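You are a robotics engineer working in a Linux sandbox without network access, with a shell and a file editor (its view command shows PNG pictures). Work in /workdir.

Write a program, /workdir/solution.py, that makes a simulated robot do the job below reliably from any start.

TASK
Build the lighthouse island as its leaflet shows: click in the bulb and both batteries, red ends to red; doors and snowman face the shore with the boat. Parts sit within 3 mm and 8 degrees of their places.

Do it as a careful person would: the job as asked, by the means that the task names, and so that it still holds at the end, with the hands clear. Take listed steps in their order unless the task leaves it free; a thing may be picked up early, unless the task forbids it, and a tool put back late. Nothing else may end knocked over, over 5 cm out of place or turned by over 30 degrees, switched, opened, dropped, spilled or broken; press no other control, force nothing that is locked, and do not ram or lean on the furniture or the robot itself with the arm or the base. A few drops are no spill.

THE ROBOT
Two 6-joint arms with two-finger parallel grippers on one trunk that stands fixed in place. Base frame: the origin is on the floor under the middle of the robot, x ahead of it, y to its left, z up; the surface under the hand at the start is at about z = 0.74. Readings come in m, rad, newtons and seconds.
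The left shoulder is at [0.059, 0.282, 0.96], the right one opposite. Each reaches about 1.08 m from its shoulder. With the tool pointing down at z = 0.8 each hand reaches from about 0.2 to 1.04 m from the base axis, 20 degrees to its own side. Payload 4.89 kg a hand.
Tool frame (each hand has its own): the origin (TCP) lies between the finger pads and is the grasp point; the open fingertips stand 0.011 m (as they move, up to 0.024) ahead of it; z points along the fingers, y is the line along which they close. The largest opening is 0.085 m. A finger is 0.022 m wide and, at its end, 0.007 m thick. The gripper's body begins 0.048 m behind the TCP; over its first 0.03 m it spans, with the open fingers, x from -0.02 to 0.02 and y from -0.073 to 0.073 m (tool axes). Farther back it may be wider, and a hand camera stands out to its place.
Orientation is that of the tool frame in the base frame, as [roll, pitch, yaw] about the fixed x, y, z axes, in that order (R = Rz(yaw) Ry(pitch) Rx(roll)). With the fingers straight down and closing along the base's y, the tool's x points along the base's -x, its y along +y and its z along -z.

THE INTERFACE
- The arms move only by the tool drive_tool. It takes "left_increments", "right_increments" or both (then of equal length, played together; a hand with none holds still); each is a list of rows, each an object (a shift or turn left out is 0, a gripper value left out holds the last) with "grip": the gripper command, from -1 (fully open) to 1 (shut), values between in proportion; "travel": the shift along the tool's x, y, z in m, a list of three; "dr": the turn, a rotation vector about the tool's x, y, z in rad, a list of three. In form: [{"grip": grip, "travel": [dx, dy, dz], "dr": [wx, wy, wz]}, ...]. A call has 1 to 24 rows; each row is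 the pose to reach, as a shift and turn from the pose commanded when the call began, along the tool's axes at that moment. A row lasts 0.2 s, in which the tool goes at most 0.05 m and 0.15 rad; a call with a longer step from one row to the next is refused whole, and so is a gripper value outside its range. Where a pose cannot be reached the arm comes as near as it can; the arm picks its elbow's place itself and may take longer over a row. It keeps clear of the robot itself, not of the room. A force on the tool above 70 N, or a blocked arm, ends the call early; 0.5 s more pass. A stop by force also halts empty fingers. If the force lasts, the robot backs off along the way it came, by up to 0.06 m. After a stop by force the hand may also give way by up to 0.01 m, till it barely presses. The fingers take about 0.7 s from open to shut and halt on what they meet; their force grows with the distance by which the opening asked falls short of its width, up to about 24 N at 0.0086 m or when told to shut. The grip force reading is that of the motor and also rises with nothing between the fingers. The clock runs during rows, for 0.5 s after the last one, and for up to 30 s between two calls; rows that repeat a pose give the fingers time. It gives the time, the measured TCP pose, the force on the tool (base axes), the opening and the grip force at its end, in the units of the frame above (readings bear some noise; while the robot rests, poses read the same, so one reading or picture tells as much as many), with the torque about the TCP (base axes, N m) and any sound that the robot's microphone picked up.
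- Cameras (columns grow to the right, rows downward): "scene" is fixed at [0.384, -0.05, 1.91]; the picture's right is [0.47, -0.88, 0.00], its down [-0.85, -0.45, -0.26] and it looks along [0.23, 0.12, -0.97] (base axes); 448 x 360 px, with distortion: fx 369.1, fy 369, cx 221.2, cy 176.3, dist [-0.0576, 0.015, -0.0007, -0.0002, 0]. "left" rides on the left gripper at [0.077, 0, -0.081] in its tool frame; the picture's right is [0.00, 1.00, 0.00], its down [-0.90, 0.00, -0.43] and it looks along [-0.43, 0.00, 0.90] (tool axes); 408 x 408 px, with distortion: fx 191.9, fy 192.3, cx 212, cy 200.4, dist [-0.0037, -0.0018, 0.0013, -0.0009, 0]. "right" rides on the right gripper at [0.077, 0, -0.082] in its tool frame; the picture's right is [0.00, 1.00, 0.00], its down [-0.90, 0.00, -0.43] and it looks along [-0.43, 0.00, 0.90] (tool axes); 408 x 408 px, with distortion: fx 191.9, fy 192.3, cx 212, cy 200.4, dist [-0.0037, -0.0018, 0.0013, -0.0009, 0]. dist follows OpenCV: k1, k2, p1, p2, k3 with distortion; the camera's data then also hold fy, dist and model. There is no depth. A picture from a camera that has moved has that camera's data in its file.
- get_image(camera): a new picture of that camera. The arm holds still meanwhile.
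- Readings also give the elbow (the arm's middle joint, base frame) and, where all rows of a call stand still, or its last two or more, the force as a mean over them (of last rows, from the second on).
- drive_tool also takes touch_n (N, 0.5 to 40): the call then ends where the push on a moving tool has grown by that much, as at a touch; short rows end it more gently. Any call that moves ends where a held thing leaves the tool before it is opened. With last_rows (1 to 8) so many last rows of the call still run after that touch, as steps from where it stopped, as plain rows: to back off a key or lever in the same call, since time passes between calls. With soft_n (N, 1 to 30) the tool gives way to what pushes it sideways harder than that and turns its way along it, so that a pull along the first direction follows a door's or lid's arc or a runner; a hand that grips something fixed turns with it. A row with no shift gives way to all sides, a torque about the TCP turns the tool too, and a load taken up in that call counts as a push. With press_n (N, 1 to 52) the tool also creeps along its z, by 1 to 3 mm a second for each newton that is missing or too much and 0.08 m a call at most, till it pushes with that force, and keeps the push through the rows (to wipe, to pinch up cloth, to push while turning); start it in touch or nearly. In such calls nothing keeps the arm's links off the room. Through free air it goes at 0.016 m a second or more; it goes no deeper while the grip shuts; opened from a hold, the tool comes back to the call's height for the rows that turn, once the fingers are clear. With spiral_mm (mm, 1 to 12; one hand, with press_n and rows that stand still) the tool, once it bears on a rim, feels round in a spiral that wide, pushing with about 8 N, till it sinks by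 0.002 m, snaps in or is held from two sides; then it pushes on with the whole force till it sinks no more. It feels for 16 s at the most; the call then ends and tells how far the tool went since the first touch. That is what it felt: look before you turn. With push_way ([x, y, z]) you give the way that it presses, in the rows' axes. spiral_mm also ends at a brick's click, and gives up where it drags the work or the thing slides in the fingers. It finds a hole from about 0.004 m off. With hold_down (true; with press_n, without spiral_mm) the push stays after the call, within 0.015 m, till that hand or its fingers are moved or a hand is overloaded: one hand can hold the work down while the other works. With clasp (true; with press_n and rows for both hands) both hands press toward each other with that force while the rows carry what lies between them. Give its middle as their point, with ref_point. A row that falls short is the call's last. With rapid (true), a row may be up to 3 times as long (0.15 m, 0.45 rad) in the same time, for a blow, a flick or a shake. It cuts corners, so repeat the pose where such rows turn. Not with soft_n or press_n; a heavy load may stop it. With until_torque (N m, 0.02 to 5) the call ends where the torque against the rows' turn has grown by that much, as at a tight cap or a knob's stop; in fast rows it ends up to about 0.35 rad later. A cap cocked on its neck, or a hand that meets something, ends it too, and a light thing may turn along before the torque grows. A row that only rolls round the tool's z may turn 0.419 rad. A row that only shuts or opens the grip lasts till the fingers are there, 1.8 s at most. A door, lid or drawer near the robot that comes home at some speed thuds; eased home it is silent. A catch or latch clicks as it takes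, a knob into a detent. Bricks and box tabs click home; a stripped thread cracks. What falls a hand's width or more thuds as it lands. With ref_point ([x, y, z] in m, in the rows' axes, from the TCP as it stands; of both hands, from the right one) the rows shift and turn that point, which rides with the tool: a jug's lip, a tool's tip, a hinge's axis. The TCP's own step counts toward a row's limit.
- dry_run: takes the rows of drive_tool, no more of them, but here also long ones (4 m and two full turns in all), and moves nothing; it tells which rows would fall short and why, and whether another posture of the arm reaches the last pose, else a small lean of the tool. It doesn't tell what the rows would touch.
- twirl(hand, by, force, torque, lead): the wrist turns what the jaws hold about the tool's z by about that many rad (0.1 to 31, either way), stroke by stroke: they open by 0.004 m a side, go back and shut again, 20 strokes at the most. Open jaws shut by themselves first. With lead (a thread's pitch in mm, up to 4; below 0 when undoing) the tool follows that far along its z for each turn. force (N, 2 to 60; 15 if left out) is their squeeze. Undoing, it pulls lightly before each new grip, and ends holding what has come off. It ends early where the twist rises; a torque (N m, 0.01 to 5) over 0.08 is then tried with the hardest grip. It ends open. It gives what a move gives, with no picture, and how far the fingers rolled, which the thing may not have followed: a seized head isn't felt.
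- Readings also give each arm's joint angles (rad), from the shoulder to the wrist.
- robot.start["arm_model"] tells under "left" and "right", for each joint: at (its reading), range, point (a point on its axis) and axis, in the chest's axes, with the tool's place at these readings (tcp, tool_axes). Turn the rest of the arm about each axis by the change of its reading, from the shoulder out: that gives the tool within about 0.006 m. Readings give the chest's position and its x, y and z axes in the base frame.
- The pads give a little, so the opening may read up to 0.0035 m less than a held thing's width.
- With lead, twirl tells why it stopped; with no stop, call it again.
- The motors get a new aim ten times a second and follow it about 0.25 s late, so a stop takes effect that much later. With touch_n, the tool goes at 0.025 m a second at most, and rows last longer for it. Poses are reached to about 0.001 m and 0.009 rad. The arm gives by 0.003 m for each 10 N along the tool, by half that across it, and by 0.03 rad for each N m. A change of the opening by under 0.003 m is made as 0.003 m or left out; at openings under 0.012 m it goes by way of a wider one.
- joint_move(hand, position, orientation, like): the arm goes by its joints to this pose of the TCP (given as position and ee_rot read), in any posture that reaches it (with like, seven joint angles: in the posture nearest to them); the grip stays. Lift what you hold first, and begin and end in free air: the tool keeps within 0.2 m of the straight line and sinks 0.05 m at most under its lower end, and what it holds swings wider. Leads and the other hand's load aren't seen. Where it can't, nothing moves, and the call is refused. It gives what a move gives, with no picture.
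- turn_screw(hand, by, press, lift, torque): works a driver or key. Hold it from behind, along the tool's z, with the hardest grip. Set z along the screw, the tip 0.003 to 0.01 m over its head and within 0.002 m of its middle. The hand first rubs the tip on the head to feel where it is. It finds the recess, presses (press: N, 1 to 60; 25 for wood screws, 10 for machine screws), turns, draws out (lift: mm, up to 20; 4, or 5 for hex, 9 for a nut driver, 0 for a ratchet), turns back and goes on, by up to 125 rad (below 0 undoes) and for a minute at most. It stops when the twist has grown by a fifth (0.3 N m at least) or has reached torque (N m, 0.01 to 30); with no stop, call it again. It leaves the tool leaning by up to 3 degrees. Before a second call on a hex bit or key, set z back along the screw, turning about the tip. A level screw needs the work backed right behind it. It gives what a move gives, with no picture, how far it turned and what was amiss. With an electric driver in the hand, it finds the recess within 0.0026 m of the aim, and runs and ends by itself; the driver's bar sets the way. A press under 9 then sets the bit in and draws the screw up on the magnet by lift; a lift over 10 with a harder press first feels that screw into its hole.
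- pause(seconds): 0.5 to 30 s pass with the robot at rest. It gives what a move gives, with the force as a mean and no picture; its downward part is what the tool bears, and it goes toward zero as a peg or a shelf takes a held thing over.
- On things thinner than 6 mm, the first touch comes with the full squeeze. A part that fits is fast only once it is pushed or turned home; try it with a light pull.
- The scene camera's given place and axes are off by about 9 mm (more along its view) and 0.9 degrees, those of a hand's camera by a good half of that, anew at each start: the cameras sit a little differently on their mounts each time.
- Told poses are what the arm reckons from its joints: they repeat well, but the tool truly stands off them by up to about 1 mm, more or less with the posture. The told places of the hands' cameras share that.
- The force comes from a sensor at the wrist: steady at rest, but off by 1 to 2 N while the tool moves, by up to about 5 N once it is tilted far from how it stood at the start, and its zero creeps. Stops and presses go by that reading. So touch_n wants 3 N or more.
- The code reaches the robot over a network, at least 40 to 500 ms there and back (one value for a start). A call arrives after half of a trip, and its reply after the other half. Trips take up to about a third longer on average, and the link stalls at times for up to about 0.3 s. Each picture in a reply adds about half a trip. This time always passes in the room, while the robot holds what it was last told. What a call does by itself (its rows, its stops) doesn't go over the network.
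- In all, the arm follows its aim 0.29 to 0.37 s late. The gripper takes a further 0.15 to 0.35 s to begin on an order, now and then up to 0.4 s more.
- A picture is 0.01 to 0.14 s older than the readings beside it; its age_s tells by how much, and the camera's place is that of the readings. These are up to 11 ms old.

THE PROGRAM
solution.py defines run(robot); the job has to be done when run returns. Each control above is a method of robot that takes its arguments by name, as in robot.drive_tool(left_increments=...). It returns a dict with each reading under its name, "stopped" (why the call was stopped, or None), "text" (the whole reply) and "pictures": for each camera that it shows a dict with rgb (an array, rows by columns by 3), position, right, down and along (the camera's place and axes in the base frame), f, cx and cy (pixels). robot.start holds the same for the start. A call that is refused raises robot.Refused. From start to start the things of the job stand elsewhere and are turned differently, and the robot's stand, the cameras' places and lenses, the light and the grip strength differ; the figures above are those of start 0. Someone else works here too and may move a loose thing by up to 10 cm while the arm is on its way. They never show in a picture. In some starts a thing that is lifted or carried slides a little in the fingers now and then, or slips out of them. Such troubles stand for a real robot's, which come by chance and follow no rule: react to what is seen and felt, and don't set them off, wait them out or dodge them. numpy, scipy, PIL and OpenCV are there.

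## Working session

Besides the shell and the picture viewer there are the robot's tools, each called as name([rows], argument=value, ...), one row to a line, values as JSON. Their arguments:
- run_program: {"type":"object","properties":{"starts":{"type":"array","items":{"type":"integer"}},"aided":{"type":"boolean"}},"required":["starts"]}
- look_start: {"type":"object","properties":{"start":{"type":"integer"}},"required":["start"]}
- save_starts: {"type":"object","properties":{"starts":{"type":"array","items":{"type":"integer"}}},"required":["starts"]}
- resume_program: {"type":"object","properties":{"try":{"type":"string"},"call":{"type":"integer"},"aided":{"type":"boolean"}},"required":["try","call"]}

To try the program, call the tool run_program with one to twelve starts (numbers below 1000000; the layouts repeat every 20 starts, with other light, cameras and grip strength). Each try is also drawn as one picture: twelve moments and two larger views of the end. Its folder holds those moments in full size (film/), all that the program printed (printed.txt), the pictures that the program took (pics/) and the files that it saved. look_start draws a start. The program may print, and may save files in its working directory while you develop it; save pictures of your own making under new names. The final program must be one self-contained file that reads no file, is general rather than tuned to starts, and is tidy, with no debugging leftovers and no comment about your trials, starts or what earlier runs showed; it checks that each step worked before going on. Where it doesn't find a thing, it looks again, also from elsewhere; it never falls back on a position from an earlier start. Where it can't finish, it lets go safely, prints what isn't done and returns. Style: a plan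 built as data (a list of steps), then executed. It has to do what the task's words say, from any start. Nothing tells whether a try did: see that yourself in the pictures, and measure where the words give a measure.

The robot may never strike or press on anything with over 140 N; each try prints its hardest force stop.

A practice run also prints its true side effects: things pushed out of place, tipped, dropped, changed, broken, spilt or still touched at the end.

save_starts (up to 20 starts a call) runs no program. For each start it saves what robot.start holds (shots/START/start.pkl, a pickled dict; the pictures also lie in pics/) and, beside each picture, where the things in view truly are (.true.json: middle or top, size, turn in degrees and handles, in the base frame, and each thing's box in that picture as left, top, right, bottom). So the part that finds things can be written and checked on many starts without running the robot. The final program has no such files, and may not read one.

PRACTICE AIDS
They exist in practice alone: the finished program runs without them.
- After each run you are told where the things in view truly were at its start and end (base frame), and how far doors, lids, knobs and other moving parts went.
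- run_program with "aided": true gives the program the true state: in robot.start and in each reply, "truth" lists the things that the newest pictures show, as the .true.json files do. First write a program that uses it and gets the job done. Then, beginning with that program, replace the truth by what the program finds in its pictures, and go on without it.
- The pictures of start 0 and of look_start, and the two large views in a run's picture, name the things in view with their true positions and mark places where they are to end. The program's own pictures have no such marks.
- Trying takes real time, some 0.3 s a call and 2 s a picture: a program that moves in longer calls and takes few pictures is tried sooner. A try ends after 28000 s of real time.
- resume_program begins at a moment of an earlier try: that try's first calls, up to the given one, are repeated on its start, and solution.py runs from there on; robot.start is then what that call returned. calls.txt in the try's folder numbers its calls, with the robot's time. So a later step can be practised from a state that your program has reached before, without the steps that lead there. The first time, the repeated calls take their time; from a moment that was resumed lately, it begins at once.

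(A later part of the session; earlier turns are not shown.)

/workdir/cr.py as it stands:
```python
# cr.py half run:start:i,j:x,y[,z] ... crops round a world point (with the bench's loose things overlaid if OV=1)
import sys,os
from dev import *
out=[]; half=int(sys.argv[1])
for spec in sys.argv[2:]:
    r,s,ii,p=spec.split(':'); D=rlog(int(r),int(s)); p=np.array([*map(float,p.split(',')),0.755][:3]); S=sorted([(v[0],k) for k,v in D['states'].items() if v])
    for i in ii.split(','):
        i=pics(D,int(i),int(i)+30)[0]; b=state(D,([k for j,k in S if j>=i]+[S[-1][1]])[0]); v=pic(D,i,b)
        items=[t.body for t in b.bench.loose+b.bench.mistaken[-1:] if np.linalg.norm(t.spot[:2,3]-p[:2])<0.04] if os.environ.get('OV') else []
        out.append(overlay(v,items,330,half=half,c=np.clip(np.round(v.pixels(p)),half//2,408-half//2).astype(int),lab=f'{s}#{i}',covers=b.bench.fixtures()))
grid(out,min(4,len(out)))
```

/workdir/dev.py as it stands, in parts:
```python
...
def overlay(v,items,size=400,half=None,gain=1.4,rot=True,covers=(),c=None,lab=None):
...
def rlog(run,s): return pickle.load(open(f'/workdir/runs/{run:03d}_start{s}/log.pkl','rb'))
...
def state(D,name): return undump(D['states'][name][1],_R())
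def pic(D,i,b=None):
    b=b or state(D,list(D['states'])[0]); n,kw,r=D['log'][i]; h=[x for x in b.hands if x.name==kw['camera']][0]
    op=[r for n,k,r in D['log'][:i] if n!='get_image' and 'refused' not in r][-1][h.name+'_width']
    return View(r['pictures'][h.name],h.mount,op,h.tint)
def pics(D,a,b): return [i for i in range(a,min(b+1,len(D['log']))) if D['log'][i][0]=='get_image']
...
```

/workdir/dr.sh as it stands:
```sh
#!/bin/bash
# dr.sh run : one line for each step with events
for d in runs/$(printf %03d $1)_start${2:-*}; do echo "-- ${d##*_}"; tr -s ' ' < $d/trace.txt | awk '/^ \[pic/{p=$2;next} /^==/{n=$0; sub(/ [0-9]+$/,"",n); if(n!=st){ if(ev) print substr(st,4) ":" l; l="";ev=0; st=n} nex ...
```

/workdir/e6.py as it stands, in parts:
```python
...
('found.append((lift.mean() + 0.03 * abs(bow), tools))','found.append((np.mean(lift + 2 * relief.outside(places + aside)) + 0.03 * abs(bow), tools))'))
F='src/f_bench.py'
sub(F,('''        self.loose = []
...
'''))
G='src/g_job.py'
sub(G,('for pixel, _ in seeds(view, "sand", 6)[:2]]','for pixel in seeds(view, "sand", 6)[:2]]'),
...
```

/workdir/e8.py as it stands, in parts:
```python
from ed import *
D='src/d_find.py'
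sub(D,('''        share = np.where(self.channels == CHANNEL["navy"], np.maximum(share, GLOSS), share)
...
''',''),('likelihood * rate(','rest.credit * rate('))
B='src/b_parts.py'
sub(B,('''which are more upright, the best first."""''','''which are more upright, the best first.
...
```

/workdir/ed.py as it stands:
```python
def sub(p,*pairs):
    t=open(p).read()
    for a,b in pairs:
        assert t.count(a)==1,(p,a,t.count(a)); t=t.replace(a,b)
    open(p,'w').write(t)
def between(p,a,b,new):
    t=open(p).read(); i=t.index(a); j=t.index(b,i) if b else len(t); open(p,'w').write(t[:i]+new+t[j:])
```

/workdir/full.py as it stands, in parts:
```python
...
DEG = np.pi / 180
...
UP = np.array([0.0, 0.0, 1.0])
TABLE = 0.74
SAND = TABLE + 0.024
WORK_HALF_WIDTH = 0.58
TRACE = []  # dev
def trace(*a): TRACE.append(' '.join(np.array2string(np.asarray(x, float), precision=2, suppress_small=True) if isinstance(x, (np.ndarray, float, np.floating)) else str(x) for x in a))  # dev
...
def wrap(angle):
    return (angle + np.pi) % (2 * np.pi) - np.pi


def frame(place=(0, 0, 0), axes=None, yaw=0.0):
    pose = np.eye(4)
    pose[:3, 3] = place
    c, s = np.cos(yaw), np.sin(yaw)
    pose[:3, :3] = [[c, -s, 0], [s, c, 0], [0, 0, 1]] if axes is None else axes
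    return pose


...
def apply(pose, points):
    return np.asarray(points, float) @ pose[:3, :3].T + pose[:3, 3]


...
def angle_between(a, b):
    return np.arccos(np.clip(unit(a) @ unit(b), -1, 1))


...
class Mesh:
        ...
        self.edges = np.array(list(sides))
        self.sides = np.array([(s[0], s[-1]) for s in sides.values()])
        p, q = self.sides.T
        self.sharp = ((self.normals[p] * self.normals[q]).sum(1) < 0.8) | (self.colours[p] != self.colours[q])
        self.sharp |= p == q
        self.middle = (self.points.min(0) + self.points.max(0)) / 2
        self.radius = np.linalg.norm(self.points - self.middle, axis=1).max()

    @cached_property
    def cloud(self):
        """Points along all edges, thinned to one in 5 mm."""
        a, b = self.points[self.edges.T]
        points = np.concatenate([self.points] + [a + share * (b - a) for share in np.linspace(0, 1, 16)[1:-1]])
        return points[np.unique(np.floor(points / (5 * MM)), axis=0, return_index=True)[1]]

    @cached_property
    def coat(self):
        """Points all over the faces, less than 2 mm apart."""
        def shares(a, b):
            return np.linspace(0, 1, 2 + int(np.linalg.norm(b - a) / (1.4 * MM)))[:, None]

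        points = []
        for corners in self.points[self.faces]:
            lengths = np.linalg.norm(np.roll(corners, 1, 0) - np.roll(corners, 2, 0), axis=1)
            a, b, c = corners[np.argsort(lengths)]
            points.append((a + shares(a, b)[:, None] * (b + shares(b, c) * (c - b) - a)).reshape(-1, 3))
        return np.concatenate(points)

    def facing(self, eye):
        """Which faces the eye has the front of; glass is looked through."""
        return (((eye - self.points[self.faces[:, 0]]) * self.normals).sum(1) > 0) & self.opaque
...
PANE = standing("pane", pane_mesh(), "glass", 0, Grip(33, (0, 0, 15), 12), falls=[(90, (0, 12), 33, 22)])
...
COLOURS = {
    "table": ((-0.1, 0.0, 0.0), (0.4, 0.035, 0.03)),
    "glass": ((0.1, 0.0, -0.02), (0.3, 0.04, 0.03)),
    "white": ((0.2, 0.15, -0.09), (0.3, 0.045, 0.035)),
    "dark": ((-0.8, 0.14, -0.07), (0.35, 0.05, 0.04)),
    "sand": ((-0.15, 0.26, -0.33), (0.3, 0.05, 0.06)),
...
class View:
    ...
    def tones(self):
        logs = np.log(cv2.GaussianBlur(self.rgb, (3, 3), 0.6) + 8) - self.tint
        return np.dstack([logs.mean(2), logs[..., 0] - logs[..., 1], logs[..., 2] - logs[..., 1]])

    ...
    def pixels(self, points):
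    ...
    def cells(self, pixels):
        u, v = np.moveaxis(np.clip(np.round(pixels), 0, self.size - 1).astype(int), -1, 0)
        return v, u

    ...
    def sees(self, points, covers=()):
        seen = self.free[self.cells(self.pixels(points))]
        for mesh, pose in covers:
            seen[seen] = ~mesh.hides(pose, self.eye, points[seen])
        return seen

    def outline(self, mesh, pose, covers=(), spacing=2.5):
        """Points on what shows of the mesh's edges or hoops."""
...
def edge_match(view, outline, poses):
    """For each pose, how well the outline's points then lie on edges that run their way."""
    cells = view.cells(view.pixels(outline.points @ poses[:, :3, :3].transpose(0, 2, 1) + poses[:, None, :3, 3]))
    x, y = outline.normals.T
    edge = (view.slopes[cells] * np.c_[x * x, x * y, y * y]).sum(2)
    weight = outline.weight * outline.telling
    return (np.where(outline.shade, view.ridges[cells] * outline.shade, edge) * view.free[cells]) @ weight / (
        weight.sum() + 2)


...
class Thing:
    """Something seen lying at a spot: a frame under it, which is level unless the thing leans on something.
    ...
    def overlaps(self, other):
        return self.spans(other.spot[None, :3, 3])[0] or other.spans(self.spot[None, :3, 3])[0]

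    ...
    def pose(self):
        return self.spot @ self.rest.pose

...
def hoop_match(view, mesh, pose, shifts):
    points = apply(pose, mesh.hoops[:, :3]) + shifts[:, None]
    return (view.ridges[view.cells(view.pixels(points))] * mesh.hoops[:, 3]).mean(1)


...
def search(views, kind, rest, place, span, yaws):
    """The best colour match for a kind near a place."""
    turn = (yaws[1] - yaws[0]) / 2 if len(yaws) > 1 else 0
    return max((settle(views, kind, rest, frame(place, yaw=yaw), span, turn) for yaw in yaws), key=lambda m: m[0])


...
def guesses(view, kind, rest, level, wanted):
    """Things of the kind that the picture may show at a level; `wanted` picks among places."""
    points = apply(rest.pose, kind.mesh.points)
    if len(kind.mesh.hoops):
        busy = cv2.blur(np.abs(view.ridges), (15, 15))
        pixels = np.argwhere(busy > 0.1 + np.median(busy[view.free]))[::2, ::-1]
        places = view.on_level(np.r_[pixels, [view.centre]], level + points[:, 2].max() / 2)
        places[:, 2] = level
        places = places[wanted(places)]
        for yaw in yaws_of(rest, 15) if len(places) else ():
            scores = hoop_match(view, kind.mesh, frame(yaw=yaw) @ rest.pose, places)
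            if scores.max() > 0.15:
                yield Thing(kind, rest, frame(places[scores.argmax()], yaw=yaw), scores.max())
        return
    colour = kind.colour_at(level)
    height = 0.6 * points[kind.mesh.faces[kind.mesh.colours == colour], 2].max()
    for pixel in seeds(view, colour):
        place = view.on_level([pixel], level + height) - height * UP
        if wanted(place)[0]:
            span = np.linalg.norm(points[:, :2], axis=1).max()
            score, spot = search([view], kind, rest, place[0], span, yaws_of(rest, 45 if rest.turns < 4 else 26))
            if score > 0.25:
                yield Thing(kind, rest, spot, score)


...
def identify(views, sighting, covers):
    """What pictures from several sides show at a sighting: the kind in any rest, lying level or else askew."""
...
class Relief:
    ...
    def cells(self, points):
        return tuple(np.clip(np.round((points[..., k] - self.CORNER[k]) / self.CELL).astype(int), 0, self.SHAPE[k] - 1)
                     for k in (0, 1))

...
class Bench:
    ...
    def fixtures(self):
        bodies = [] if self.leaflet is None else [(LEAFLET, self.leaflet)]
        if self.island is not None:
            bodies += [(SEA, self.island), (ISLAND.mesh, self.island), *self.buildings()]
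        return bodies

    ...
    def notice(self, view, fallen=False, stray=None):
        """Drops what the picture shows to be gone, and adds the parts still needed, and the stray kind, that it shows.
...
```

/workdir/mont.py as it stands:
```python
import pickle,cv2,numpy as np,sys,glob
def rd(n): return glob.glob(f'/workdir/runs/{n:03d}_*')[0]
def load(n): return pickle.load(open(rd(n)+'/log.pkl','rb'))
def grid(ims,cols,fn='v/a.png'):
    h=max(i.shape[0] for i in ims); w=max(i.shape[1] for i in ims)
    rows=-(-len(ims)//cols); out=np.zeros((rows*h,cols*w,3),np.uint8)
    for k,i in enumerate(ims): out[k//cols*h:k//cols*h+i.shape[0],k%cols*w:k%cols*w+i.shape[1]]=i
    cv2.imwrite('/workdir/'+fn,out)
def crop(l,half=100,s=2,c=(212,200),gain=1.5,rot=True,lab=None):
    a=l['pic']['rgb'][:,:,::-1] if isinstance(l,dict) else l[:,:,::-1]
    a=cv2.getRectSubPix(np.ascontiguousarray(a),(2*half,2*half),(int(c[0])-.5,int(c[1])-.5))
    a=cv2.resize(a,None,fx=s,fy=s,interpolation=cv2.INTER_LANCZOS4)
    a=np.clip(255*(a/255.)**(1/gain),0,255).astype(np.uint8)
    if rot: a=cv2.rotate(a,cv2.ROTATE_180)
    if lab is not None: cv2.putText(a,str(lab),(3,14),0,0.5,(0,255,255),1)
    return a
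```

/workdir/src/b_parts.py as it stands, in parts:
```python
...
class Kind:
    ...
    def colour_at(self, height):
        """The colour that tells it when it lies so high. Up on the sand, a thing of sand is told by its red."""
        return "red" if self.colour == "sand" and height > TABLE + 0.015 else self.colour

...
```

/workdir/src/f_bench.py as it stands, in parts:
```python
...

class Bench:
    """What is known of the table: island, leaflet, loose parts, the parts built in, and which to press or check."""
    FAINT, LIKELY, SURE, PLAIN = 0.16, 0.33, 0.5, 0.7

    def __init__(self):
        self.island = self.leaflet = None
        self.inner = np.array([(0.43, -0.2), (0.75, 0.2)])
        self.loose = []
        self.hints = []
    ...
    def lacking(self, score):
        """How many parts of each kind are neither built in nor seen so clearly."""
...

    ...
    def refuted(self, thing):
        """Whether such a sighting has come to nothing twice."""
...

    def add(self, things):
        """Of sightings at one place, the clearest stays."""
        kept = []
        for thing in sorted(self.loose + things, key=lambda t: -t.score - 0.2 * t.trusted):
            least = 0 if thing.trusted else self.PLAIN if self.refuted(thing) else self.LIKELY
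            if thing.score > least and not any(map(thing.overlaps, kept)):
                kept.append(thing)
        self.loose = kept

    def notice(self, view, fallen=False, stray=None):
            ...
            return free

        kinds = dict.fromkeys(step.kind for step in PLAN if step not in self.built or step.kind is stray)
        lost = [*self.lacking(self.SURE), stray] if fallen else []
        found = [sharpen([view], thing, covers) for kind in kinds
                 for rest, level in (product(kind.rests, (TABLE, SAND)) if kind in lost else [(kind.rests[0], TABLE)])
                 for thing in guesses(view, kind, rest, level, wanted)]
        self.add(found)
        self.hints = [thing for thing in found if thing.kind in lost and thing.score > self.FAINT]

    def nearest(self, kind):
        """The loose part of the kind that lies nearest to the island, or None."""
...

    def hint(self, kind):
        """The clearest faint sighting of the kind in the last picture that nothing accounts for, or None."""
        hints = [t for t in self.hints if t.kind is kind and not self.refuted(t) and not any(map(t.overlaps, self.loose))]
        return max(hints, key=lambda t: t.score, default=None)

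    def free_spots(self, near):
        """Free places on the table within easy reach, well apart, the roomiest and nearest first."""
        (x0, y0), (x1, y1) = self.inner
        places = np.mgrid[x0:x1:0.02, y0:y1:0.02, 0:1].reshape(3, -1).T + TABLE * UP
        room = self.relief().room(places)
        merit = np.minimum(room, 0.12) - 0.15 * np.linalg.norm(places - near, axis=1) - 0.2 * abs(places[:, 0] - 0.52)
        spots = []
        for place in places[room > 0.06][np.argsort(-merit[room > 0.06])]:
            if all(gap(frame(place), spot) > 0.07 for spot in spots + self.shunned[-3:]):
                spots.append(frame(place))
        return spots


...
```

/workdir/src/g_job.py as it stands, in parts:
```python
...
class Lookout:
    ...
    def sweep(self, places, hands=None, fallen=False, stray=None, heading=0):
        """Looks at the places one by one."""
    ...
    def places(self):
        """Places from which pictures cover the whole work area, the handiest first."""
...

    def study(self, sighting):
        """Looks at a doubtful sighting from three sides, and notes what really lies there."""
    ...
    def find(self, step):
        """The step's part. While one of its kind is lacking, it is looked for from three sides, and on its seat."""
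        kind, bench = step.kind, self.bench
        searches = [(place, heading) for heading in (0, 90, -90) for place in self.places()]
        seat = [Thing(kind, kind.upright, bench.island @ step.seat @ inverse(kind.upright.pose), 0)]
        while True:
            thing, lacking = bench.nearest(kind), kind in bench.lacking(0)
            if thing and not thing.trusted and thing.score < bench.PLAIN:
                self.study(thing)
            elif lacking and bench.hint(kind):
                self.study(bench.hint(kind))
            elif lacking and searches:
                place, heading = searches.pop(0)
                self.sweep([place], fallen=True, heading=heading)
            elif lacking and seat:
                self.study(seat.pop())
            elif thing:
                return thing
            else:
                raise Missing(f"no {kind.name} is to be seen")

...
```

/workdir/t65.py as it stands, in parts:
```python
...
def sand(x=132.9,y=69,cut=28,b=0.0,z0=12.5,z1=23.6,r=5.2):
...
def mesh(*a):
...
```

run_program(starts=[80,81,84,86], aided=true)

```text
start 80: the program ran to its end; ended at 1839 s after 750 calls; force stops 0; side effects: none; picture: runs/029_start80/film.png
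truly, at the start (base frame, m): island base middle [0.647, 0.071, 0.761], turned 45.0 degrees; widest tower ring middle [0.582, 0.404, 0.756], turned 0.0 degrees; wide tower ring middle [0.955, 0.421, 0.756], turned -16.0 degrees; medium tower ring middle [0.667, 0.463, 0.756], turned -157.0 degrees; narrow tower ring middle [0.507, 0.321, 0.756], turned -52.0 degrees; narrowest tower ring middle [0.85, 0.214, 0.756], turned 121.0 degrees; lighthouse gallery middle [0.763, 0.364, 0.75], turned 132.0 degrees; lantern pane middle [0.928, 0.318, 0.758], turned -45.0 degrees; lantern dome middle [0.843, 0.402, 0.757], turned 102.0 degrees; keeper cottage middle [0.64, -0.185, 0.759], turned 161.0 degrees; cottage roof middle [0.745, -0.168, 0.762], turned -97.0 degrees; palm trunk middle [0.919, -0.242, 0.776], turned 135.0 degrees; palm crown middle [0.659, -0.3, 0.754], turned -154.0 degrees; palm trunk middle [0.784, -0.371, 0.776], turned 171.0 degrees; palm crown middle [0.717, -0.404, 0.754], turned 94.0 degrees; little rowboat middle [0.867, -0.117, 0.753], turned 84.0 degrees
truly, at the end (base frame, m): island base middle [0.647, 0.071, 0.761], turned 45.0 degrees; widest tower ring middle [0.574, 0.025, 0.78], turned 43.0 degrees; wide tower ring middle [0.574, 0.025, 0.806], turned -48.0 degrees; medium tower ring middle [0.574, 0.024, 0.832], turned 158.0 degrees; narrow tower ring middle [0.575, 0.024, 0.858], turned -82.0 degrees; lighthouse gallery middle [0.575, 0.024, 0.904], turned 102.0 degrees; lantern pane middle [0.679, 0.049, 0.785], turned -44.0 degrees; lantern dome middle [0.843, 0.402, 0.757], turned 102.0 degrees; keeper cottage middle [0.644, 0.107, 0.783], turned 45.0 degrees; cottage roof middle [0.644, 0.107, 0.817], turned -135.0 degrees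; palm trunk middle [0.919, -0.242, 0.776], turned 135.0 degrees; palm crown middle [0.659, -0.3, 0.754], turned -154.0 degrees; palm trunk middle [0.784, -0.371, 0.776], turned 171.0 degrees; palm crown middle [0.717, -0.404, 0.754], turned 94.0 degrees; little rowboat middle [0.867, -0.117, 0.753], turned 84.0 degrees; sand snowman middle [0.853, -0.225, 0.766], turned 142.0 degrees
Not done: pane, dome, back palm trunk, front palm trunk, back palm crown, front palm crown, snowman, boat
VERDICT back battery unseen; front battery unseen; pane unseen; dome unseen; back palm trunk unseen; front palm trunk unseen; back palm crown unseen; front palm crown unseen; snowman unseen; boat unseen

start 81: the program ran to its end; ended at 4164 s after 1558 calls; force stops 0; side effects: none; picture: runs/029_start81/film.png
truly, at the start (base frame, m): island base middle [0.522, 0.067, 0.761], turned 0.0 degrees; widest tower ring middle [0.558, 0.236, 0.756], turned 66.0 degrees; wide tower ring middle [0.738, 0.128, 0.756], turned -121.0 degrees; medium tower ring middle [0.876, 0.251, 0.756], turned 36.0 degrees; narrow tower ring middle [0.698, 0.235, 0.756], turned 157.0 degrees; narrowest tower ring middle [0.788, 0.337, 0.756], turned -3.0 degrees; lighthouse gallery middle [0.532, 0.325, 0.75], turned 7.0 degrees; lantern pane middle [0.614, 0.334, 0.758], turned 180.0 degrees; lantern dome middle [0.777, 0.267, 0.757], turned -85.0 degrees; keeper cottage middle [0.524, -0.387, 0.759], turned 170.0 degrees; cottage roof middle [0.854, -0.376, 0.762], turned 97.0 degrees; palm trunk middle [0.626, -0.165, 0.776], turned 110.0 degrees; palm crown middle [0.457, -0.22, 0.754], turned 125.0 degrees; palm trunk middle [0.492, -0.12, 0.776], turned 96.0 degrees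; palm crown middle [0.583, -0.233, 0.754], turned 92.0 degrees; little rowboat middle [0.766, -0.266, 0.753], turned -6.0 degrees
truly, at the end (base frame, m): island base middle [0.522, 0.067, 0.761], turned 0.0 degrees; widest tower ring middle [0.437, 0.085, 0.78], turned -2.0 degrees; wide tower ring middle [0.437, 0.084, 0.806], turned -135.0 degrees; medium tower ring middle [0.437, 0.085, 0.832], turned 6.0 degrees; narrow tower ring middle [0.437, 0.085, 0.858], turned 128.0 degrees; narrowest tower ring middle [0.437, 0.085, 0.884], turned -33.0 degrees; lighthouse gallery middle [0.436, 0.085, 0.904], turned -38.0 degrees; lantern pane middle [0.557, 0.022, 0.782], turned 180.0 degrees; lantern dome middle [0.777, 0.267, 0.757], turned -85.0 degrees; keeper cottage middle [0.543, 0.095, 0.783], turned 0.0 degrees; cottage roof middle [0.543, 0.094, 0.817], turned -180.0 degrees; palm trunk middle [0.626, -0.165, 0.776], turned 110.0 degrees; palm crown middle [0.457, -0.22, 0.754], turned 125.0 degrees; palm trunk middle [0.492, -0.12, 0.776], turned 96.0 degrees; palm crown middle [0.583, -0.233, 0.754], turned 92.0 degrees; little rowboat middle [0.766, -0.266, 0.753], turned -6.0 degrees
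Not done: pane, dome, back palm trunk, front palm trunk, back palm crown, front palm crown, snowman, boat
VERDICT back battery unseen; front battery unseen; bulb unseen; pane unseen; dome unseen; back palm trunk unseen; front palm trunk unseen; back palm crown unseen; front palm crown unseen; snowman unseen; boat unseen

start 84: the program ran to its end; ended at 1011 s after 514 calls; force stops 0; side effects: none; picture: runs/029_start84/film.png
truly, at the start (base frame, m): island base middle [0.624, -0.064, 0.761], turned 16.0 degrees; widest tower ring middle [0.849, 0.262, 0.756], turned 71.0 degrees; wide tower ring middle [0.846, 0.158, 0.756], turned -57.0 degrees; medium tower ring middle [0.967, 0.282, 0.756], turned -15.0 degrees; narrow tower ring middle [0.591, 0.085, 0.756], turned -3.0 degrees; narrowest tower ring middle [0.691, 0.134, 0.756], turned 0.0 degrees; lighthouse gallery middle [0.636, 0.225, 0.75], turned 85.0 degrees; lantern pane middle [0.751, 0.246, 0.758], turned 31.0 degrees; lantern dome middle [0.833, 0.353, 0.757], turned -63.0 degrees; keeper cottage middle [0.534, -0.423, 0.759], turned 53.0 degrees; cottage roof middle [0.873, -0.191, 0.762], turned -105.0 degrees; palm trunk middle [0.664, -0.224, 0.776], turned 25.0 degrees; palm crown middle [0.679, -0.462, 0.754], turned -162.0 degrees; palm trunk middle [0.793, -0.423, 0.776], turned -180.0 degrees; palm crown middle [0.951, -0.381, 0.754], turned 95.0 degrees; little rowboat middle [0.734, -0.343, 0.753], turned -58.0 degrees
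truly, at the end (base frame, m): island base middle [0.624, -0.064, 0.761], turned 16.0 degrees; widest tower ring middle [0.538, -0.07, 0.78], turned 18.0 degrees; wide tower ring middle [0.539, -0.07, 0.806], turned -86.0 degrees; medium tower ring middle [0.538, -0.07, 0.832], turned -44.0 degrees; lighthouse gallery middle [0.538, -0.07, 0.904], turned 56.0 degrees; lantern dome middle [0.538, -0.07, 0.952], turned -107.0 degrees; keeper cottage middle [0.638, -0.032, 0.783], turned 16.0 degrees; cottage roof middle [0.638, -0.032, 0.817], turned -164.0 degrees; palm trunk middle [0.716, 0.0, 0.8], turned 41.0 degrees; palm crown middle [0.715, -0.001, 0.842], turned -139.0 degrees; palm trunk middle [0.731, -0.073, 0.801], turned -148.0 degrees; palm crown middle [0.731, -0.072, 0.843], turned 118.0 degrees; little rowboat middle [0.638, -0.108, 0.777], turned 16.0 degrees; sand snowman middle [0.56, -0.13, 0.79], turned 16.0 degrees; longish driftwood stick middle [0.66, -0.686, 0.748], turned -86.0 degrees
The lighthouse island is built.
VERDICT back battery unseen; front battery unseen; bulb unseen; pane [ 0.7 -0.1  0. ] yaw 0 tilt 180; snowman unseen

start 86: the program ran to its end; ended at 2110 s after 805 calls; force stops 0; side effects: none; picture: runs/029_start86/film.png
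truly, at the start (base frame, m): island base middle [0.67, -0.112, 0.761], turned -5.0 degrees; widest tower ring middle [0.659, 0.045, 0.756], turned -24.0 degrees; wide tower ring middle [0.823, 0.085, 0.756], turned -75.0 degrees; medium tower ring middle [1.004, 0.212, 0.756], turned 91.0 degrees; narrow tower ring middle [0.55, 0.071, 0.756], turned -113.0 degrees; narrowest tower ring middle [0.69, 0.209, 0.756], turned -149.0 degrees; lighthouse gallery middle [0.892, 0.272, 0.75], turned -121.0 degrees; lantern pane middle [0.492, 0.146, 0.758], turned 65.0 degrees; lantern dome middle [0.791, 0.236, 0.757], turned -70.0 degrees; keeper cottage middle [0.584, -0.29, 0.759], turned -103.0 degrees; cottage roof middle [0.809, -0.369, 0.762], turned 169.0 degrees; palm trunk middle [0.725, -0.36, 0.776], turned -87.0 degrees; palm crown middle [0.861, -0.509, 0.754], turned -151.0 degrees; palm trunk middle [0.826, -0.236, 0.776], turned -123.0 degrees; palm crown middle [0.997, -0.431, 0.754], turned -134.0 degrees; little rowboat middle [0.947, -0.34, 0.753], turned 147.0 degrees
truly, at the end (base frame, m): island base middle [0.67, -0.112, 0.761], turned -5.0 degrees; widest tower ring middle [0.588, -0.087, 0.78], turned -5.0 degrees; wide tower ring middle [0.588, -0.087, 0.806], turned -95.0 degrees; medium tower ring middle [0.588, -0.086, 0.832], turned 56.0 degrees; narrow tower ring middle [0.588, -0.086, 0.858], turned -134.0 degrees; narrowest tower ring middle [0.588, -0.087, 0.884], turned -169.0 degrees; lighthouse gallery middle [0.588, -0.087, 0.904], turned -156.0 degrees; lantern pane middle [0.614, -0.132, 0.781], turned 42.0 degrees; lantern dome middle [0.791, 0.236, 0.757], turned -70.0 degrees; keeper cottage middle [0.695, -0.087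, 0.783], turned -5.0 degrees; cottage roof middle [0.695, -0.087, 0.817], turned 175.0 degrees; palm trunk middle [0.725, -0.36, 0.776], turned -87.0 degrees; palm crown middle [0.861, -0.509, 0.754], turned -151.0 degrees; palm trunk middle [0.826, -0.236, 0.776], turned -123.0 degrees; palm crown middle [0.997, -0.431, 0.754], turned -134.0 degrees; little rowboat middle [0.947, -0.34, 0.753], turned 147.0 degrees
Not done: pane, dome, back palm trunk, front palm trunk, back palm crown, front palm crown, snowman, boat
VERDICT back battery unseen; front battery unseen; pane unseen; dome unseen; back palm trunk unseen; front palm trunk unseen; back palm crown unseen; front palm crown unseen; snowman unseen; boat unseen
```

```bash
cd /workdir && ./dr.sh 29 "*" 300 5; python - <<'E'
from dev import *
D=rlog(29,84); import collections
C=collections.Counter(t['name'] for n,k,r in D['log'] if r.get('truth') for t in r['truth']); print(C)
print([(i,t) for i,(n,k,r) in enumerate(D['log']) if r.get('truth') for t in r['truth'] if 'snow' in t['name']][-1:])
E
python cr.py 45 29:80:290,300:0.679,0.049,0.785 29:81:285,300,330:0.557,0.022,0.782 29:86:300,320,340:0.614,-0.132,0.781
```

```text
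-- start80
cottage: |r0 0.67 SLID0.38
roof: |r0 0.84 <roof slipped out of the fingers #118> |r0 0.87 SLID0.62
wide ring: |r0 0.68 SLID0.49
medium ring: |r0 0.76 SLID0.36
pane: |r0 0.8 DROP[0.69 0.1 0.74]#256 |r0S 0.71 DROP[0.69 0.04 0.74]#268 ST(0d,0.09) ST(0d,0.06) ST(0d,0.07) ST(0d,0.07) ST(0d,0.01) ST(0d,0.07) ST(0d,0.01) ST(0d,0.08) ST(0d,0.06) ST(0d,0.12) ST(0d,0.09) ST(0d,0.07) ST(0d,0.11) ST(0d,0.07) ST(0d,0.07) ST(0d,0.06) ST(0d,0.05) ST(0d,0.08) ST(0d,0.07)
-- start81
front battery: |r0 0.7 <battery is not as it was seen #73> ST(0d,0.55) |r0 0.55
pane: |r0 0.78 DROP[0.56 0.02 0.74]#265 ST(0d,0.13) ST(0d,0.14) ST(0d,0.13) ST(0d,0.15) ST(0d,0.13) ST(0d,0.13) ST(0d,0.06) ST(0d,0.04) ST(0d,0.08) ST(0d,0.1) ST(0d,0.1) ST(0d,0.13) ST(6d,0.22) ST(0d,0.14) ST(0d,0.13) ST(0d,0.11) ST(0d,0.15) ST(0d,0.16) ST(0d,0.15) ST(0d,0.08) ST(0d,0.16) ST(0d,0.14
-- start84
front battery: |r0 0.66 s s
pane: |r0 0.73 DROP[ 0.75 -0.04 0.74]#252 ST(0d,0.66) |r0 0.66 DROP[ 0.65 -0.09 0.74]#270 ST(0d,0.12) ST(0d,0.12) ST(0d,0.35) |r1S 0.35 <left hand does not get where it should #303> ST(0d,0.45) |r1 0.45 ST(0d,0.64) |r0 0.64
snowman: |r0 0.59 DROP[ 0.67 -0.09 0.74]#433 ST(0d,0.5) |r0S 0.5 DROP[ 0.59 -0.1 0.74]#457 ST(0d,0.5) |r0S 0.5
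-- start86
front battery: |r0 0.52 <battery is not as it was seen #72> ST(0d,0.62) |r0 0.62
pane: |r0 0.74 DROP[ 0.64 -0.14 0.74]#250 ST(0d,0.1) ST(0d,0.08) ST(0d,0.25) ST(0d,0.13) ST(0d,0.25) ST(0d,0.09) ST(0d,0.11) ST(0d,0.15) ST(0d,0.1) ST(0d,0.15) ST(0d,0.22) ST(0d,0.07) ST(0d,0.1) ST(0d,0.1) ST(0d,0.13) ST(0d,0.11) ST(0d,0.07) ST(0d,0.12) ST(0d,0.09) ST(0d,0.1) ST(0d,0.05) ST(0d,0.1) 
Counter({'palm trunk': 1030, 'palm crown': 1030, 'island base': 515, 'widest tower ring': 515, 'wide tower ring': 515, 'medium tower ring': 515, 'narrow tower ring': 515, 'narrowest tower ring': 515, 'lighthouse gallery': 515, 'lantern pane': 515, 'lantern dome': 515, 'keeper cottage': 515, 'cottage roof': 515, 'little rowboat': 515})
[]Traceback (most recent call last):
  File "/workdir/cr.py", line 8, in <module>
    i=pics(D,int(i),int(i)+30)[0]; b=state(D,([k for j,k in S if j>=i]+[S[-1][1]])[0]); v=pic(D,i,b)
                                                                                          ~~~^^^^^^^
  File "/workdir/dev.py", line 47, in pic
    b=b or state(D,list(D['states'])[0]); n,kw,r=D['log'][i]; h=[x for x in b.hands if x.name==kw['camera']][0]
                                                                            ^^^^^^^
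AttributeError: 'tuple' object has no attribute 'hands'
```

View /workdir/v/a.png

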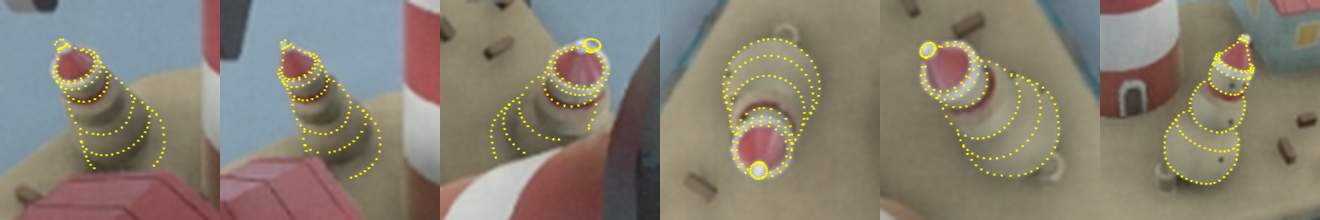

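```bash
cd /workdir && sed -i "s/for k,v in D\['states'\].items() if v\])/for k,v in D['states'].items() if v and not k.startswith('study')])/" cr.py && cat > t71.py <<'E'
from dev import *
import sys
def seen(run,s,p,a,n=4,far=0.26):
    D=rlog(run,s); S=sorted(int(k[1:]) for k in D['states'] if k[0]=='@'); b=state(D,'@%d'%[k for k in S if k>a][0]); C=[]
    for i in pics(D,a,len(D['log'])):
        v=pic(D,i,b)
        if v.sees(p[None]+[[0,0,0],[0,0,-.015],[0,0,.015]],b.bench.fixtures()).all() and np.linalg.norm(v.eye-p)<far: v.i=i; C.append(v)
        if len(C)==n: break
    return b,C
CASES=[(80,(0.679,0.049,0.785),272),(81,(0.557,0.022,0.782),268),(86,(0.614,-0.132,0.781),254)]
if __name__=='__main__':
  out=[]
  for s,p,a in CASES:
    p=np.array(p); b,C=seen(29,s,p,a,5)
    out+=[overlay(v,[],260,half=40,c=np.round(v.pixels(p)).astype(int),lab=f'{s}#{v.i}') for v in C]
  grid(out,5)
E
python t71.py
```

```text
(no output)
```

View /workdir/v/a.png

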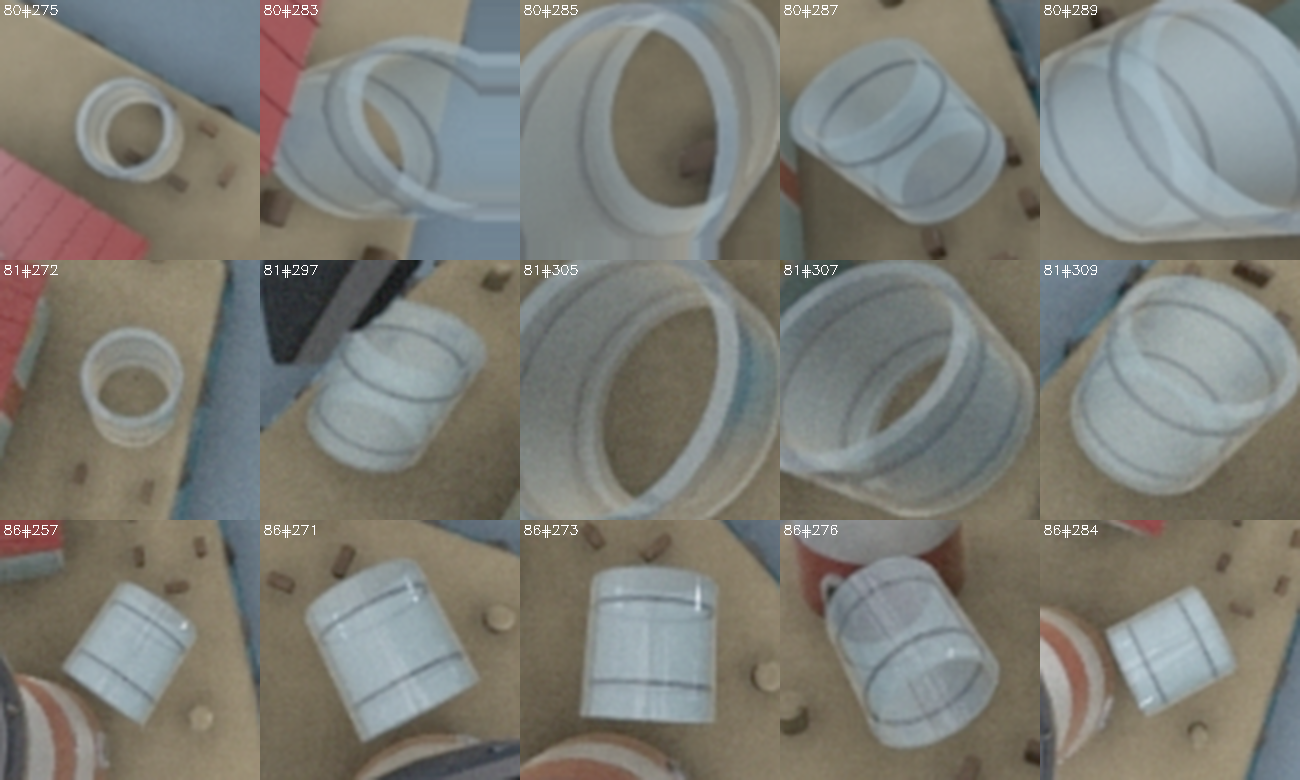

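```bash
cd /workdir && cat > t72.py <<'E'
from t71 import *
import full,time
def ridges(self,k):
    light=self.tones[...,0].astype(np.float32); hue=self.tones[...,1:]; sand=np.array(COLOURS['sand'][0][1:])
    share=np.clip(hue@sand/(sand@sand),0,k)
    ok=np.abs(hue-share[...,None]*sand).max(2)<0.09
    plain=cv2.erode((ok&self.free).astype(np.uint8),np.ones((3,3)))
    return np.clip((light-cv2.GaussianBlur(light,(0,0),1.8))/0.025,-1,1)*plain
out=[]
for s,p,a in CASES:
    p=np.array(p); b,C=seen(29,s,p,a,8,0.4); B=b.bench
    for k in (0,0.5,1.2):
        line=f'{s} k={k}:'
        for v in C:
            v.__dict__['ridges']=ridges(v,k); B.loose=[t for t in B.loose if t.kind is not PANE]; B.mistaken=[]; B.notice(v,True)
            H=[t for t in B.hints if t.kind is PANE]; good=[t for t in H if np.linalg.norm(apply(t.pose,PANE.mesh.middle)-p)<0.015]
            line+=' %.2f/%.2f'%(max([t.score for t in good]+[0]),max([t.score for t in H if t not in good]+[0]))
        print(line)
    for v in C[:5]:
        c=np.round(v.pixels(p)).astype(int); a=cv2.getRectSubPix((127+127*v.ridges).astype(np.uint8),(81,81),(float(c[0]),float(c[1]))); out.append(cv2.cvtColor(cv2.resize(a[::-1,::-1],(200,200)),cv2.COLOR_GRAY2BGR))
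grid(out,5)
E
python t72.py
```

```text
80 k=0: 0.00/0.00 0.00/0.17 0.00/0.00 0.00/0.00 0.00/0.00 0.00/0.00 0.00/0.00 0.00/0.00
80 k=0.5: 0.18/0.23 0.33/0.34 0.24/0.00 0.00/0.22 0.31/0.26 0.23/0.34 0.33/0.33 0.29/0.33
80 k=1.2: 0.29/0.28 0.32/0.39 0.24/0.23 0.00/0.27 0.34/0.35 0.21/0.34 0.36/0.31 0.21/0.39
81 k=0: 0.00/0.24 0.00/0.27 0.54/0.34 0.00/0.18 0.00/0.23 0.00/0.20 0.00/0.00 0.00/0.17
81 k=0.5: 0.16/0.36 0.67/0.28 0.69/0.36 0.19/0.30 0.21/0.33 0.76/0.28 0.00/0.26 0.21/0.29
81 k=1.2: 0.64/0.40 0.67/0.35 0.69/0.38 0.45/0.34 0.61/0.32 0.76/0.28 0.20/0.28 0.52/0.29
86 k=0: 0.22/0.23 0.00/0.21 0.00/0.18 0.00/0.27 0.34/0.00 0.00/0.00 0.00/0.19 0.00/0.25
86 k=0.5: 0.42/0.33 0.43/0.23 0.43/0.43 0.59/0.39 0.46/0.36 0.45/0.27 0.42/0.19 0.59/0.42
86 k=1.2: 0.40/0.37 0.24/0.42 0.43/0.46 0.59/0.38 0.44/0.42 0.23/0.48 0.40/0.29 0.59/0.42
```

View /workdir/v/a.png

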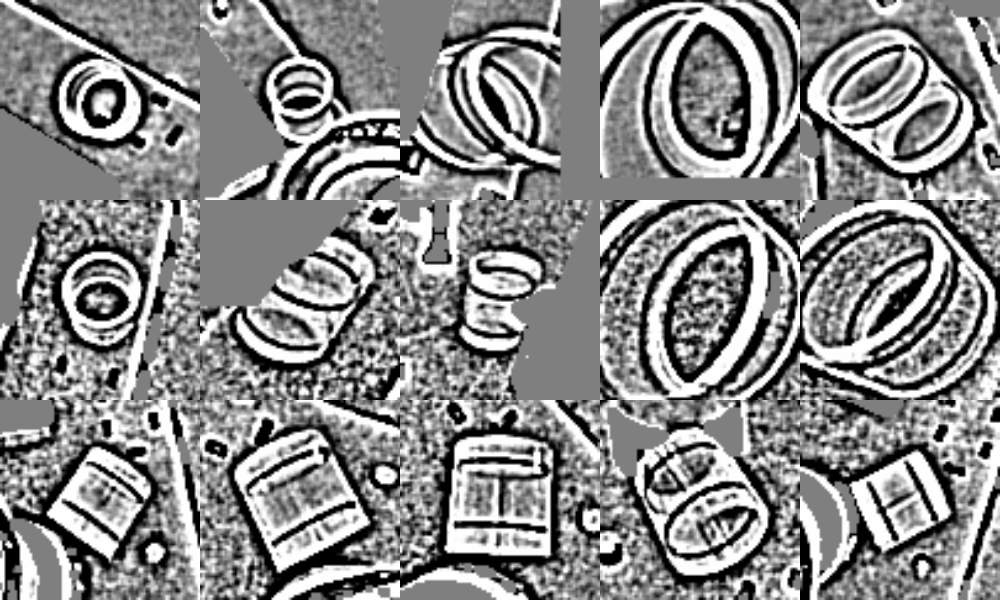

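```bash
cd /workdir && cat > t73.py <<'E'
from t71 import *
from t72 import ridges
E
sed -i 's/^out=\[\]$/out=[]\nif __name__!="__main__": CASES=[]/; s/^grid(out,5)/if out: grid(out,5)/' t72.py
cat >> t73.py <<'E'
out=[]
for s,p,a in CASES:
    p=np.array(p); b,C=seen(29,s,p,a,6,0.4); B=b.bench
    for v in C:
        v.__dict__['ridges']=ridges(v,1.2); B.loose=[t for t in B.loose if t.kind is not PANE]; B.mistaken=[]; B.notice(v,True)
        H=[t for t in B.hints if t.kind is PANE and np.linalg.norm(apply(t.pose,PANE.mesh.middle)-p)>0.015]
        if H: t=max(H,key=lambda t:t.score); out.append(overlay(v,[t.body],200,lab='%d %.2f'%(s,t.score),covers=B.fixtures()))
grid(out,6)
E
python t73.py
```

```text
(no output)
```

View /workdir/v/a.png

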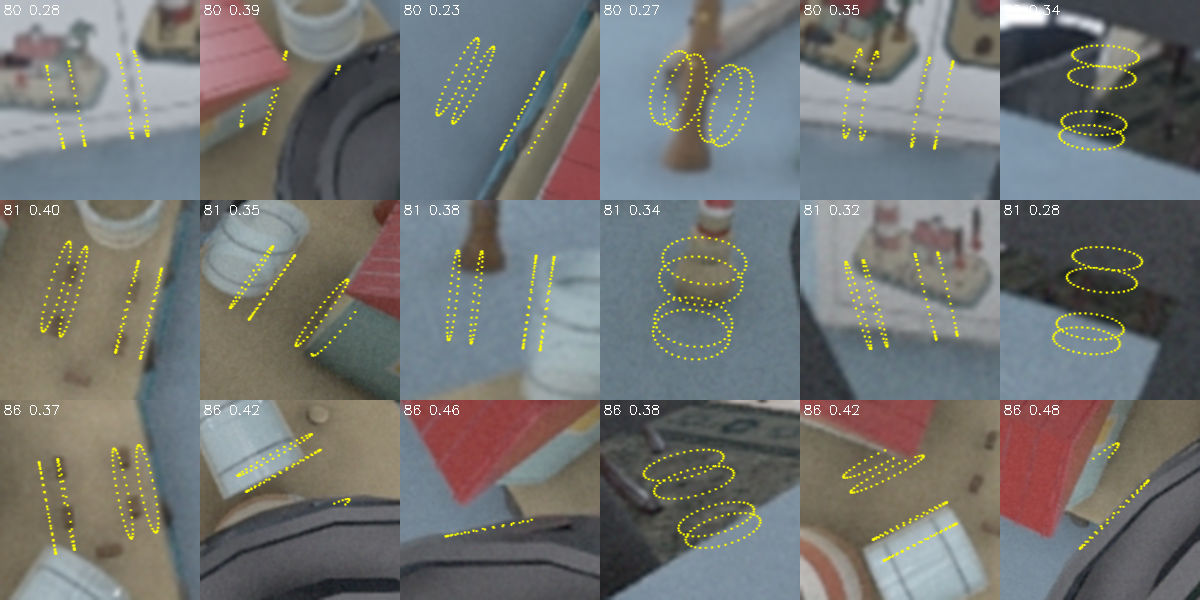

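```bash
cd /workdir && python - <<'E'
from ed import *
between('src/c_view.py','''    @cached_property
    def ridges(self):''','''    @cached_property
    def slopes''','''    @cached_property
    def lines(self):
        """Thin bright (up to 1) and dark (down to -1) lines on glass: over the table, and over the sand."""
        light, hue, sand = self.tones[..., 0].astype(np.float32), self.tones[..., 1:], np.array(COLOURS["sand"][0][1:])
        sandy = np.clip(hue @ sand / (sand @ sand), 0, 0.5)[..., None] * sand
        pale = (abs(hue - sandy).max(2) < 0.07) & (light > -0.5)
        lines = np.clip((light - cv2.GaussianBlur(light, (0, 0), 1.8)) / 0.025, -1, 1)
        return (lines * cv2.erode((self.plain & self.free).astype(np.uint8), np.ones((3, 3))),
                lines * self.free * np.minimum(2 * cv2.blur(pale.astype(np.float32), (5, 5)), 1))

    def ridges(self, height):
        """The lines on glass that lies so high."""
        return self.lines[int(height > RAISED)]

''')
sub('src/c_view.py',('view.ridges[cells] * outline.shade','view.ridges(TABLE)[cells] * outline.shade'))
sub('src/a_geom.py',('SAND = TABLE + 0.024\n','SAND = TABLE + 0.024\nRAISED = TABLE + 0.015\n'))
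sub('src/b_parts.py',('height > TABLE + 0.015','height > RAISED'))
sub('src/d_find.py',('''    return (view.ridges[view.cells(view.pixels(points))] * mesh.hoops[:, 3]).mean(1)''','''    return (view.ridges(points[..., 2].min())[view.cells(view.pixels(points))] * mesh.hoops[:, 3]).mean(1)'''),
('cv2.blur(np.abs(view.ridges), (15, 15))','cv2.blur(np.abs(view.ridges(level)), (15, 15))'))
E
./build.sh; cat > t72.py <<'E'
from t71 import *
import full,time
out=[]
for s,p,a in CASES:
    p=np.array(p); b,C=seen(29,s,p,a,10,0.4); B=b.bench; line=f'{s}:'
    for v in C:
        B.loose=[t for t in B.loose if t.kind is not PANE]; B.mistaken=[]; B.notice(v,True)
        H=[t for t in B.hints if t.kind is PANE]; good=[t for t in H if np.linalg.norm(apply(t.pose,PANE.mesh.middle)-p)<0.015]
        line+=' %.2f/%.2f'%(max([t.score for t in good]+[0]),max([t.score for t in H if t not in good]+[0]))
    print(line)
    b,C=seen(29,s,p,a,30,0.22); C=[v for v in C if np.linalg.norm(v.eye-p)>0.13]; ang=lambda v: np.arctan2(*(v.eye-p)[1::-1])
    V=[min(C,key=lambda v:abs(wrap(ang(v)-x))) for x in (0,2.1,-2.1)]; t=time.time()
    th=identify(V,Thing(PANE,PANE.rests[0],frame((p[0]+0.005,p[1]+.004,SAND)),0.3),B.fixtures()); print('   ',round(time.time()-t),[(round(float(x.score),2),round(angle_between(x.pose[:3,2],UP)/DEG),(apply(x.pose,PANE.mesh.middle)*1e3).round()) for x in identify.found])
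    out+=[overlay(v,[th.body],140) for v in V]
grid(out,9)
E
python t72.py
```

```text
80: 0.20/0.21 0.35/0.19 0.24/0.00 0.00/0.00 0.35/0.20 0.22/0.22 0.36/0.19 0.00/0.26 0.20/0.17 0.27/0.22
    3 [(0.18, 0, array([677.,  48., 782.])), (0.66, 11, array([678.,  49., 786.]))]
81: 0.19/0.24 0.67/0.27 0.69/0.34 0.23/0.20 0.61/0.28 0.76/0.20 0.00/0.00 0.24/0.17 0.72/0.26 0.76/0.21
    2 [(0.74, 0, array([556.,  22., 782.]))]
86: 0.40/0.23 0.43/0.21 0.41/0.22 0.59/0.27 0.47/0.33 0.45/0.25 0.41/0.19 0.59/0.25 0.44/0.26 0.57/0.28
    2 [(0.59, 90, array([ 614., -132.,  781.]))]
```

View /workdir/v/a.png

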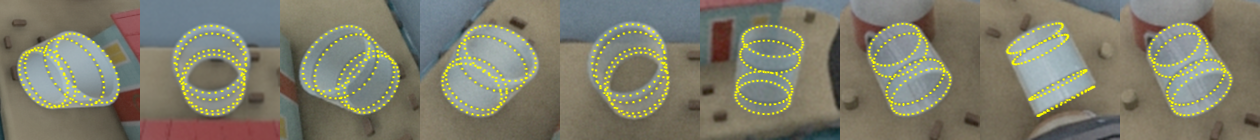

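```bash
cd /workdir && python - <<'E'
from ed import *
sub('src/f_bench.py',('''        self.hints = [thing for thing in found if thing.kind in lost and thing.score > self.FAINT]
''','''        for kind in set(lost):
            self.hints += distinct([thing for thing in found if thing.kind is kind and thing.score > self.FAINT])
'''),
('''        kept = []
        for thing in sorted(self.loose + things, key=lambda t: -t.score - 0.2 * t.trusted):
            least = 0 if thing.trusted else self.PLAIN if self.refuted(thing) else self.LIKELY
            if thing.score > least and not any(map(thing.overlaps, kept)):
                kept.append(thing)
        self.loose = kept
''','''        self.loose = distinct([thing for thing in self.loose + things
                               if thing.trusted or thing.score > (self.PLAIN if self.refuted(thing) else self.LIKELY)])
'''),
('''    def add(self, things):
        """Of sightings at one place, the clearest stays."""
''','''    def add(self, things):
'''),
('''class Bench:''','''def distinct(things):
    """Of sightings at one place, the clearest stays."""
    kept = []
    for thing in sorted(things, key=lambda t: -t.score - 0.2 * t.trusted):
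        if not any(map(thing.overlaps, kept)):
            kept.append(thing)
    return kept


class Bench:'''))
between('src/f_bench.py','    def hint(self, kind):','    def free_spots','''    def hint(self, kind, least):
        """The place where faint sightings of the kind that nothing accounts for add up most, if to the least."""
        def weight(hint):
            return hint.score + sum(other.score for other in hints if other.overlaps(hint))

        hints = [hint for hint in self.hints
                 if hint.kind is kind and not self.refuted(hint) and not any(map(hint.overlaps, self.loose))]
        return max((hint for hint in hints if weight(hint) > hint.score + least), key=weight, default=None)

''')
between('src/g_job.py','        searches = [(place, heading)','        seat = [Thing','''        places = self.places()
        searches = sorted(product(range(len(places)), (0, 90, -90)), key=lambda search: search[0] + 5 * bool(search[1]))
''')
between('src/g_job.py','''            thing, lacking = bench.nearest(kind)''','''            elif lacking and seat:''','''            thing, lacking = bench.nearest(kind), kind in bench.lacking(0)
            hint = bench.hint(kind, 0.1 + 0.008 * len(searches))
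            if thing and not thing.trusted and thing.score < bench.PLAIN:
                self.study(thing)
            elif lacking and hint:
                self.study(hint)
            elif lacking and searches:
                k, heading = searches.pop(0)
                self.sweep([places[k]], fallen=True, heading=heading)
''')
sub('src/g_job.py',('''            elif thing:
                return thing''','''            elif thing:
                bench.hints = []
                return thing'''))
E
./build.sh; . ./seg.sh; seg 29 84 290 312 | cut -c1-150; python t40.py 29 84 299 306 | cut -c1-200
```

```text
#286r #288r #290r study pane 3 1 [ 0.9 -0.13 0.76] 0. 0.12
#293r #295r #297r study pane 3 1 [ 0.69 -0.1 0.76] 0.49 0.35
thing 1 [ 0.69 -0.1 0.76] 0.35
route left 11.61 -163.55 30. 0. 14.
#300l refind pane 0.27 [1.63 2.01] 0.84
gripped pane 33.3 [ 0.32 -0.07 -0.24] [-0.4 0.9 0.9]
#303l held [-1.18 -0.04 -0.02] 0.4
lag 0 [20.56 -0.84 4.17] [ 0.43 -2.86 -0.41]
lag 1 [20.32 -0.64 4.54] [ 0.44 -2.97 -0.35]
lag 2 [20.32 -0.64 4.54] [ 0.44 -2.97 -0.35]
PRINT pane: the left hand does not get where it should
TROUBLE the left hand does not get where it should
#308l bare 287 1.
load 0.61
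put down pane [0.51 0.11] -0.12 29.91 [0. 2. 2.2]
299 drive_tool left 24 [ 0.704 -0.094  0.839] [-180.   30.   16.] [ 0.3  1.2 -0.1] 0.0463 [ 0.41  1.29  0.    0.26  1.12  1.24 -2.52] 
300 pic left
301 drive_tool left 3 [ 0.706 -0.092  0.796] [-180.   31.   17.] [-0.5  0.8  0.6] 0.0463 [ 0.41  1.29  0.    0.37  1.23  1.23 -2.5 ] 
302 drive_tool left 1 [ 0.706 -0.092  0.796] [-180.   30.   18.] [-0.4  0.9  0.9] 0.0333 [ 0.41  1.29  0.    0.37  1.23  1.23 -2.5 ] 
303 pic left
304 drive_tool left 22 [0.439 0.109 0.802] [180. -57.   1.] [-0.7 -2.1 -0.5] 0.0333 [ 0.68  0.83  0.    2.42  4.13  2.13 -2.72] 
305 drive_tool left 1 [0.439 0.108 0.801] [180. -57.   1.] [-0.8 -2.4 -0.4] 0.0333 [ 0.68  0.83  0.    2.42  4.13  2.13 -2.72] 
```

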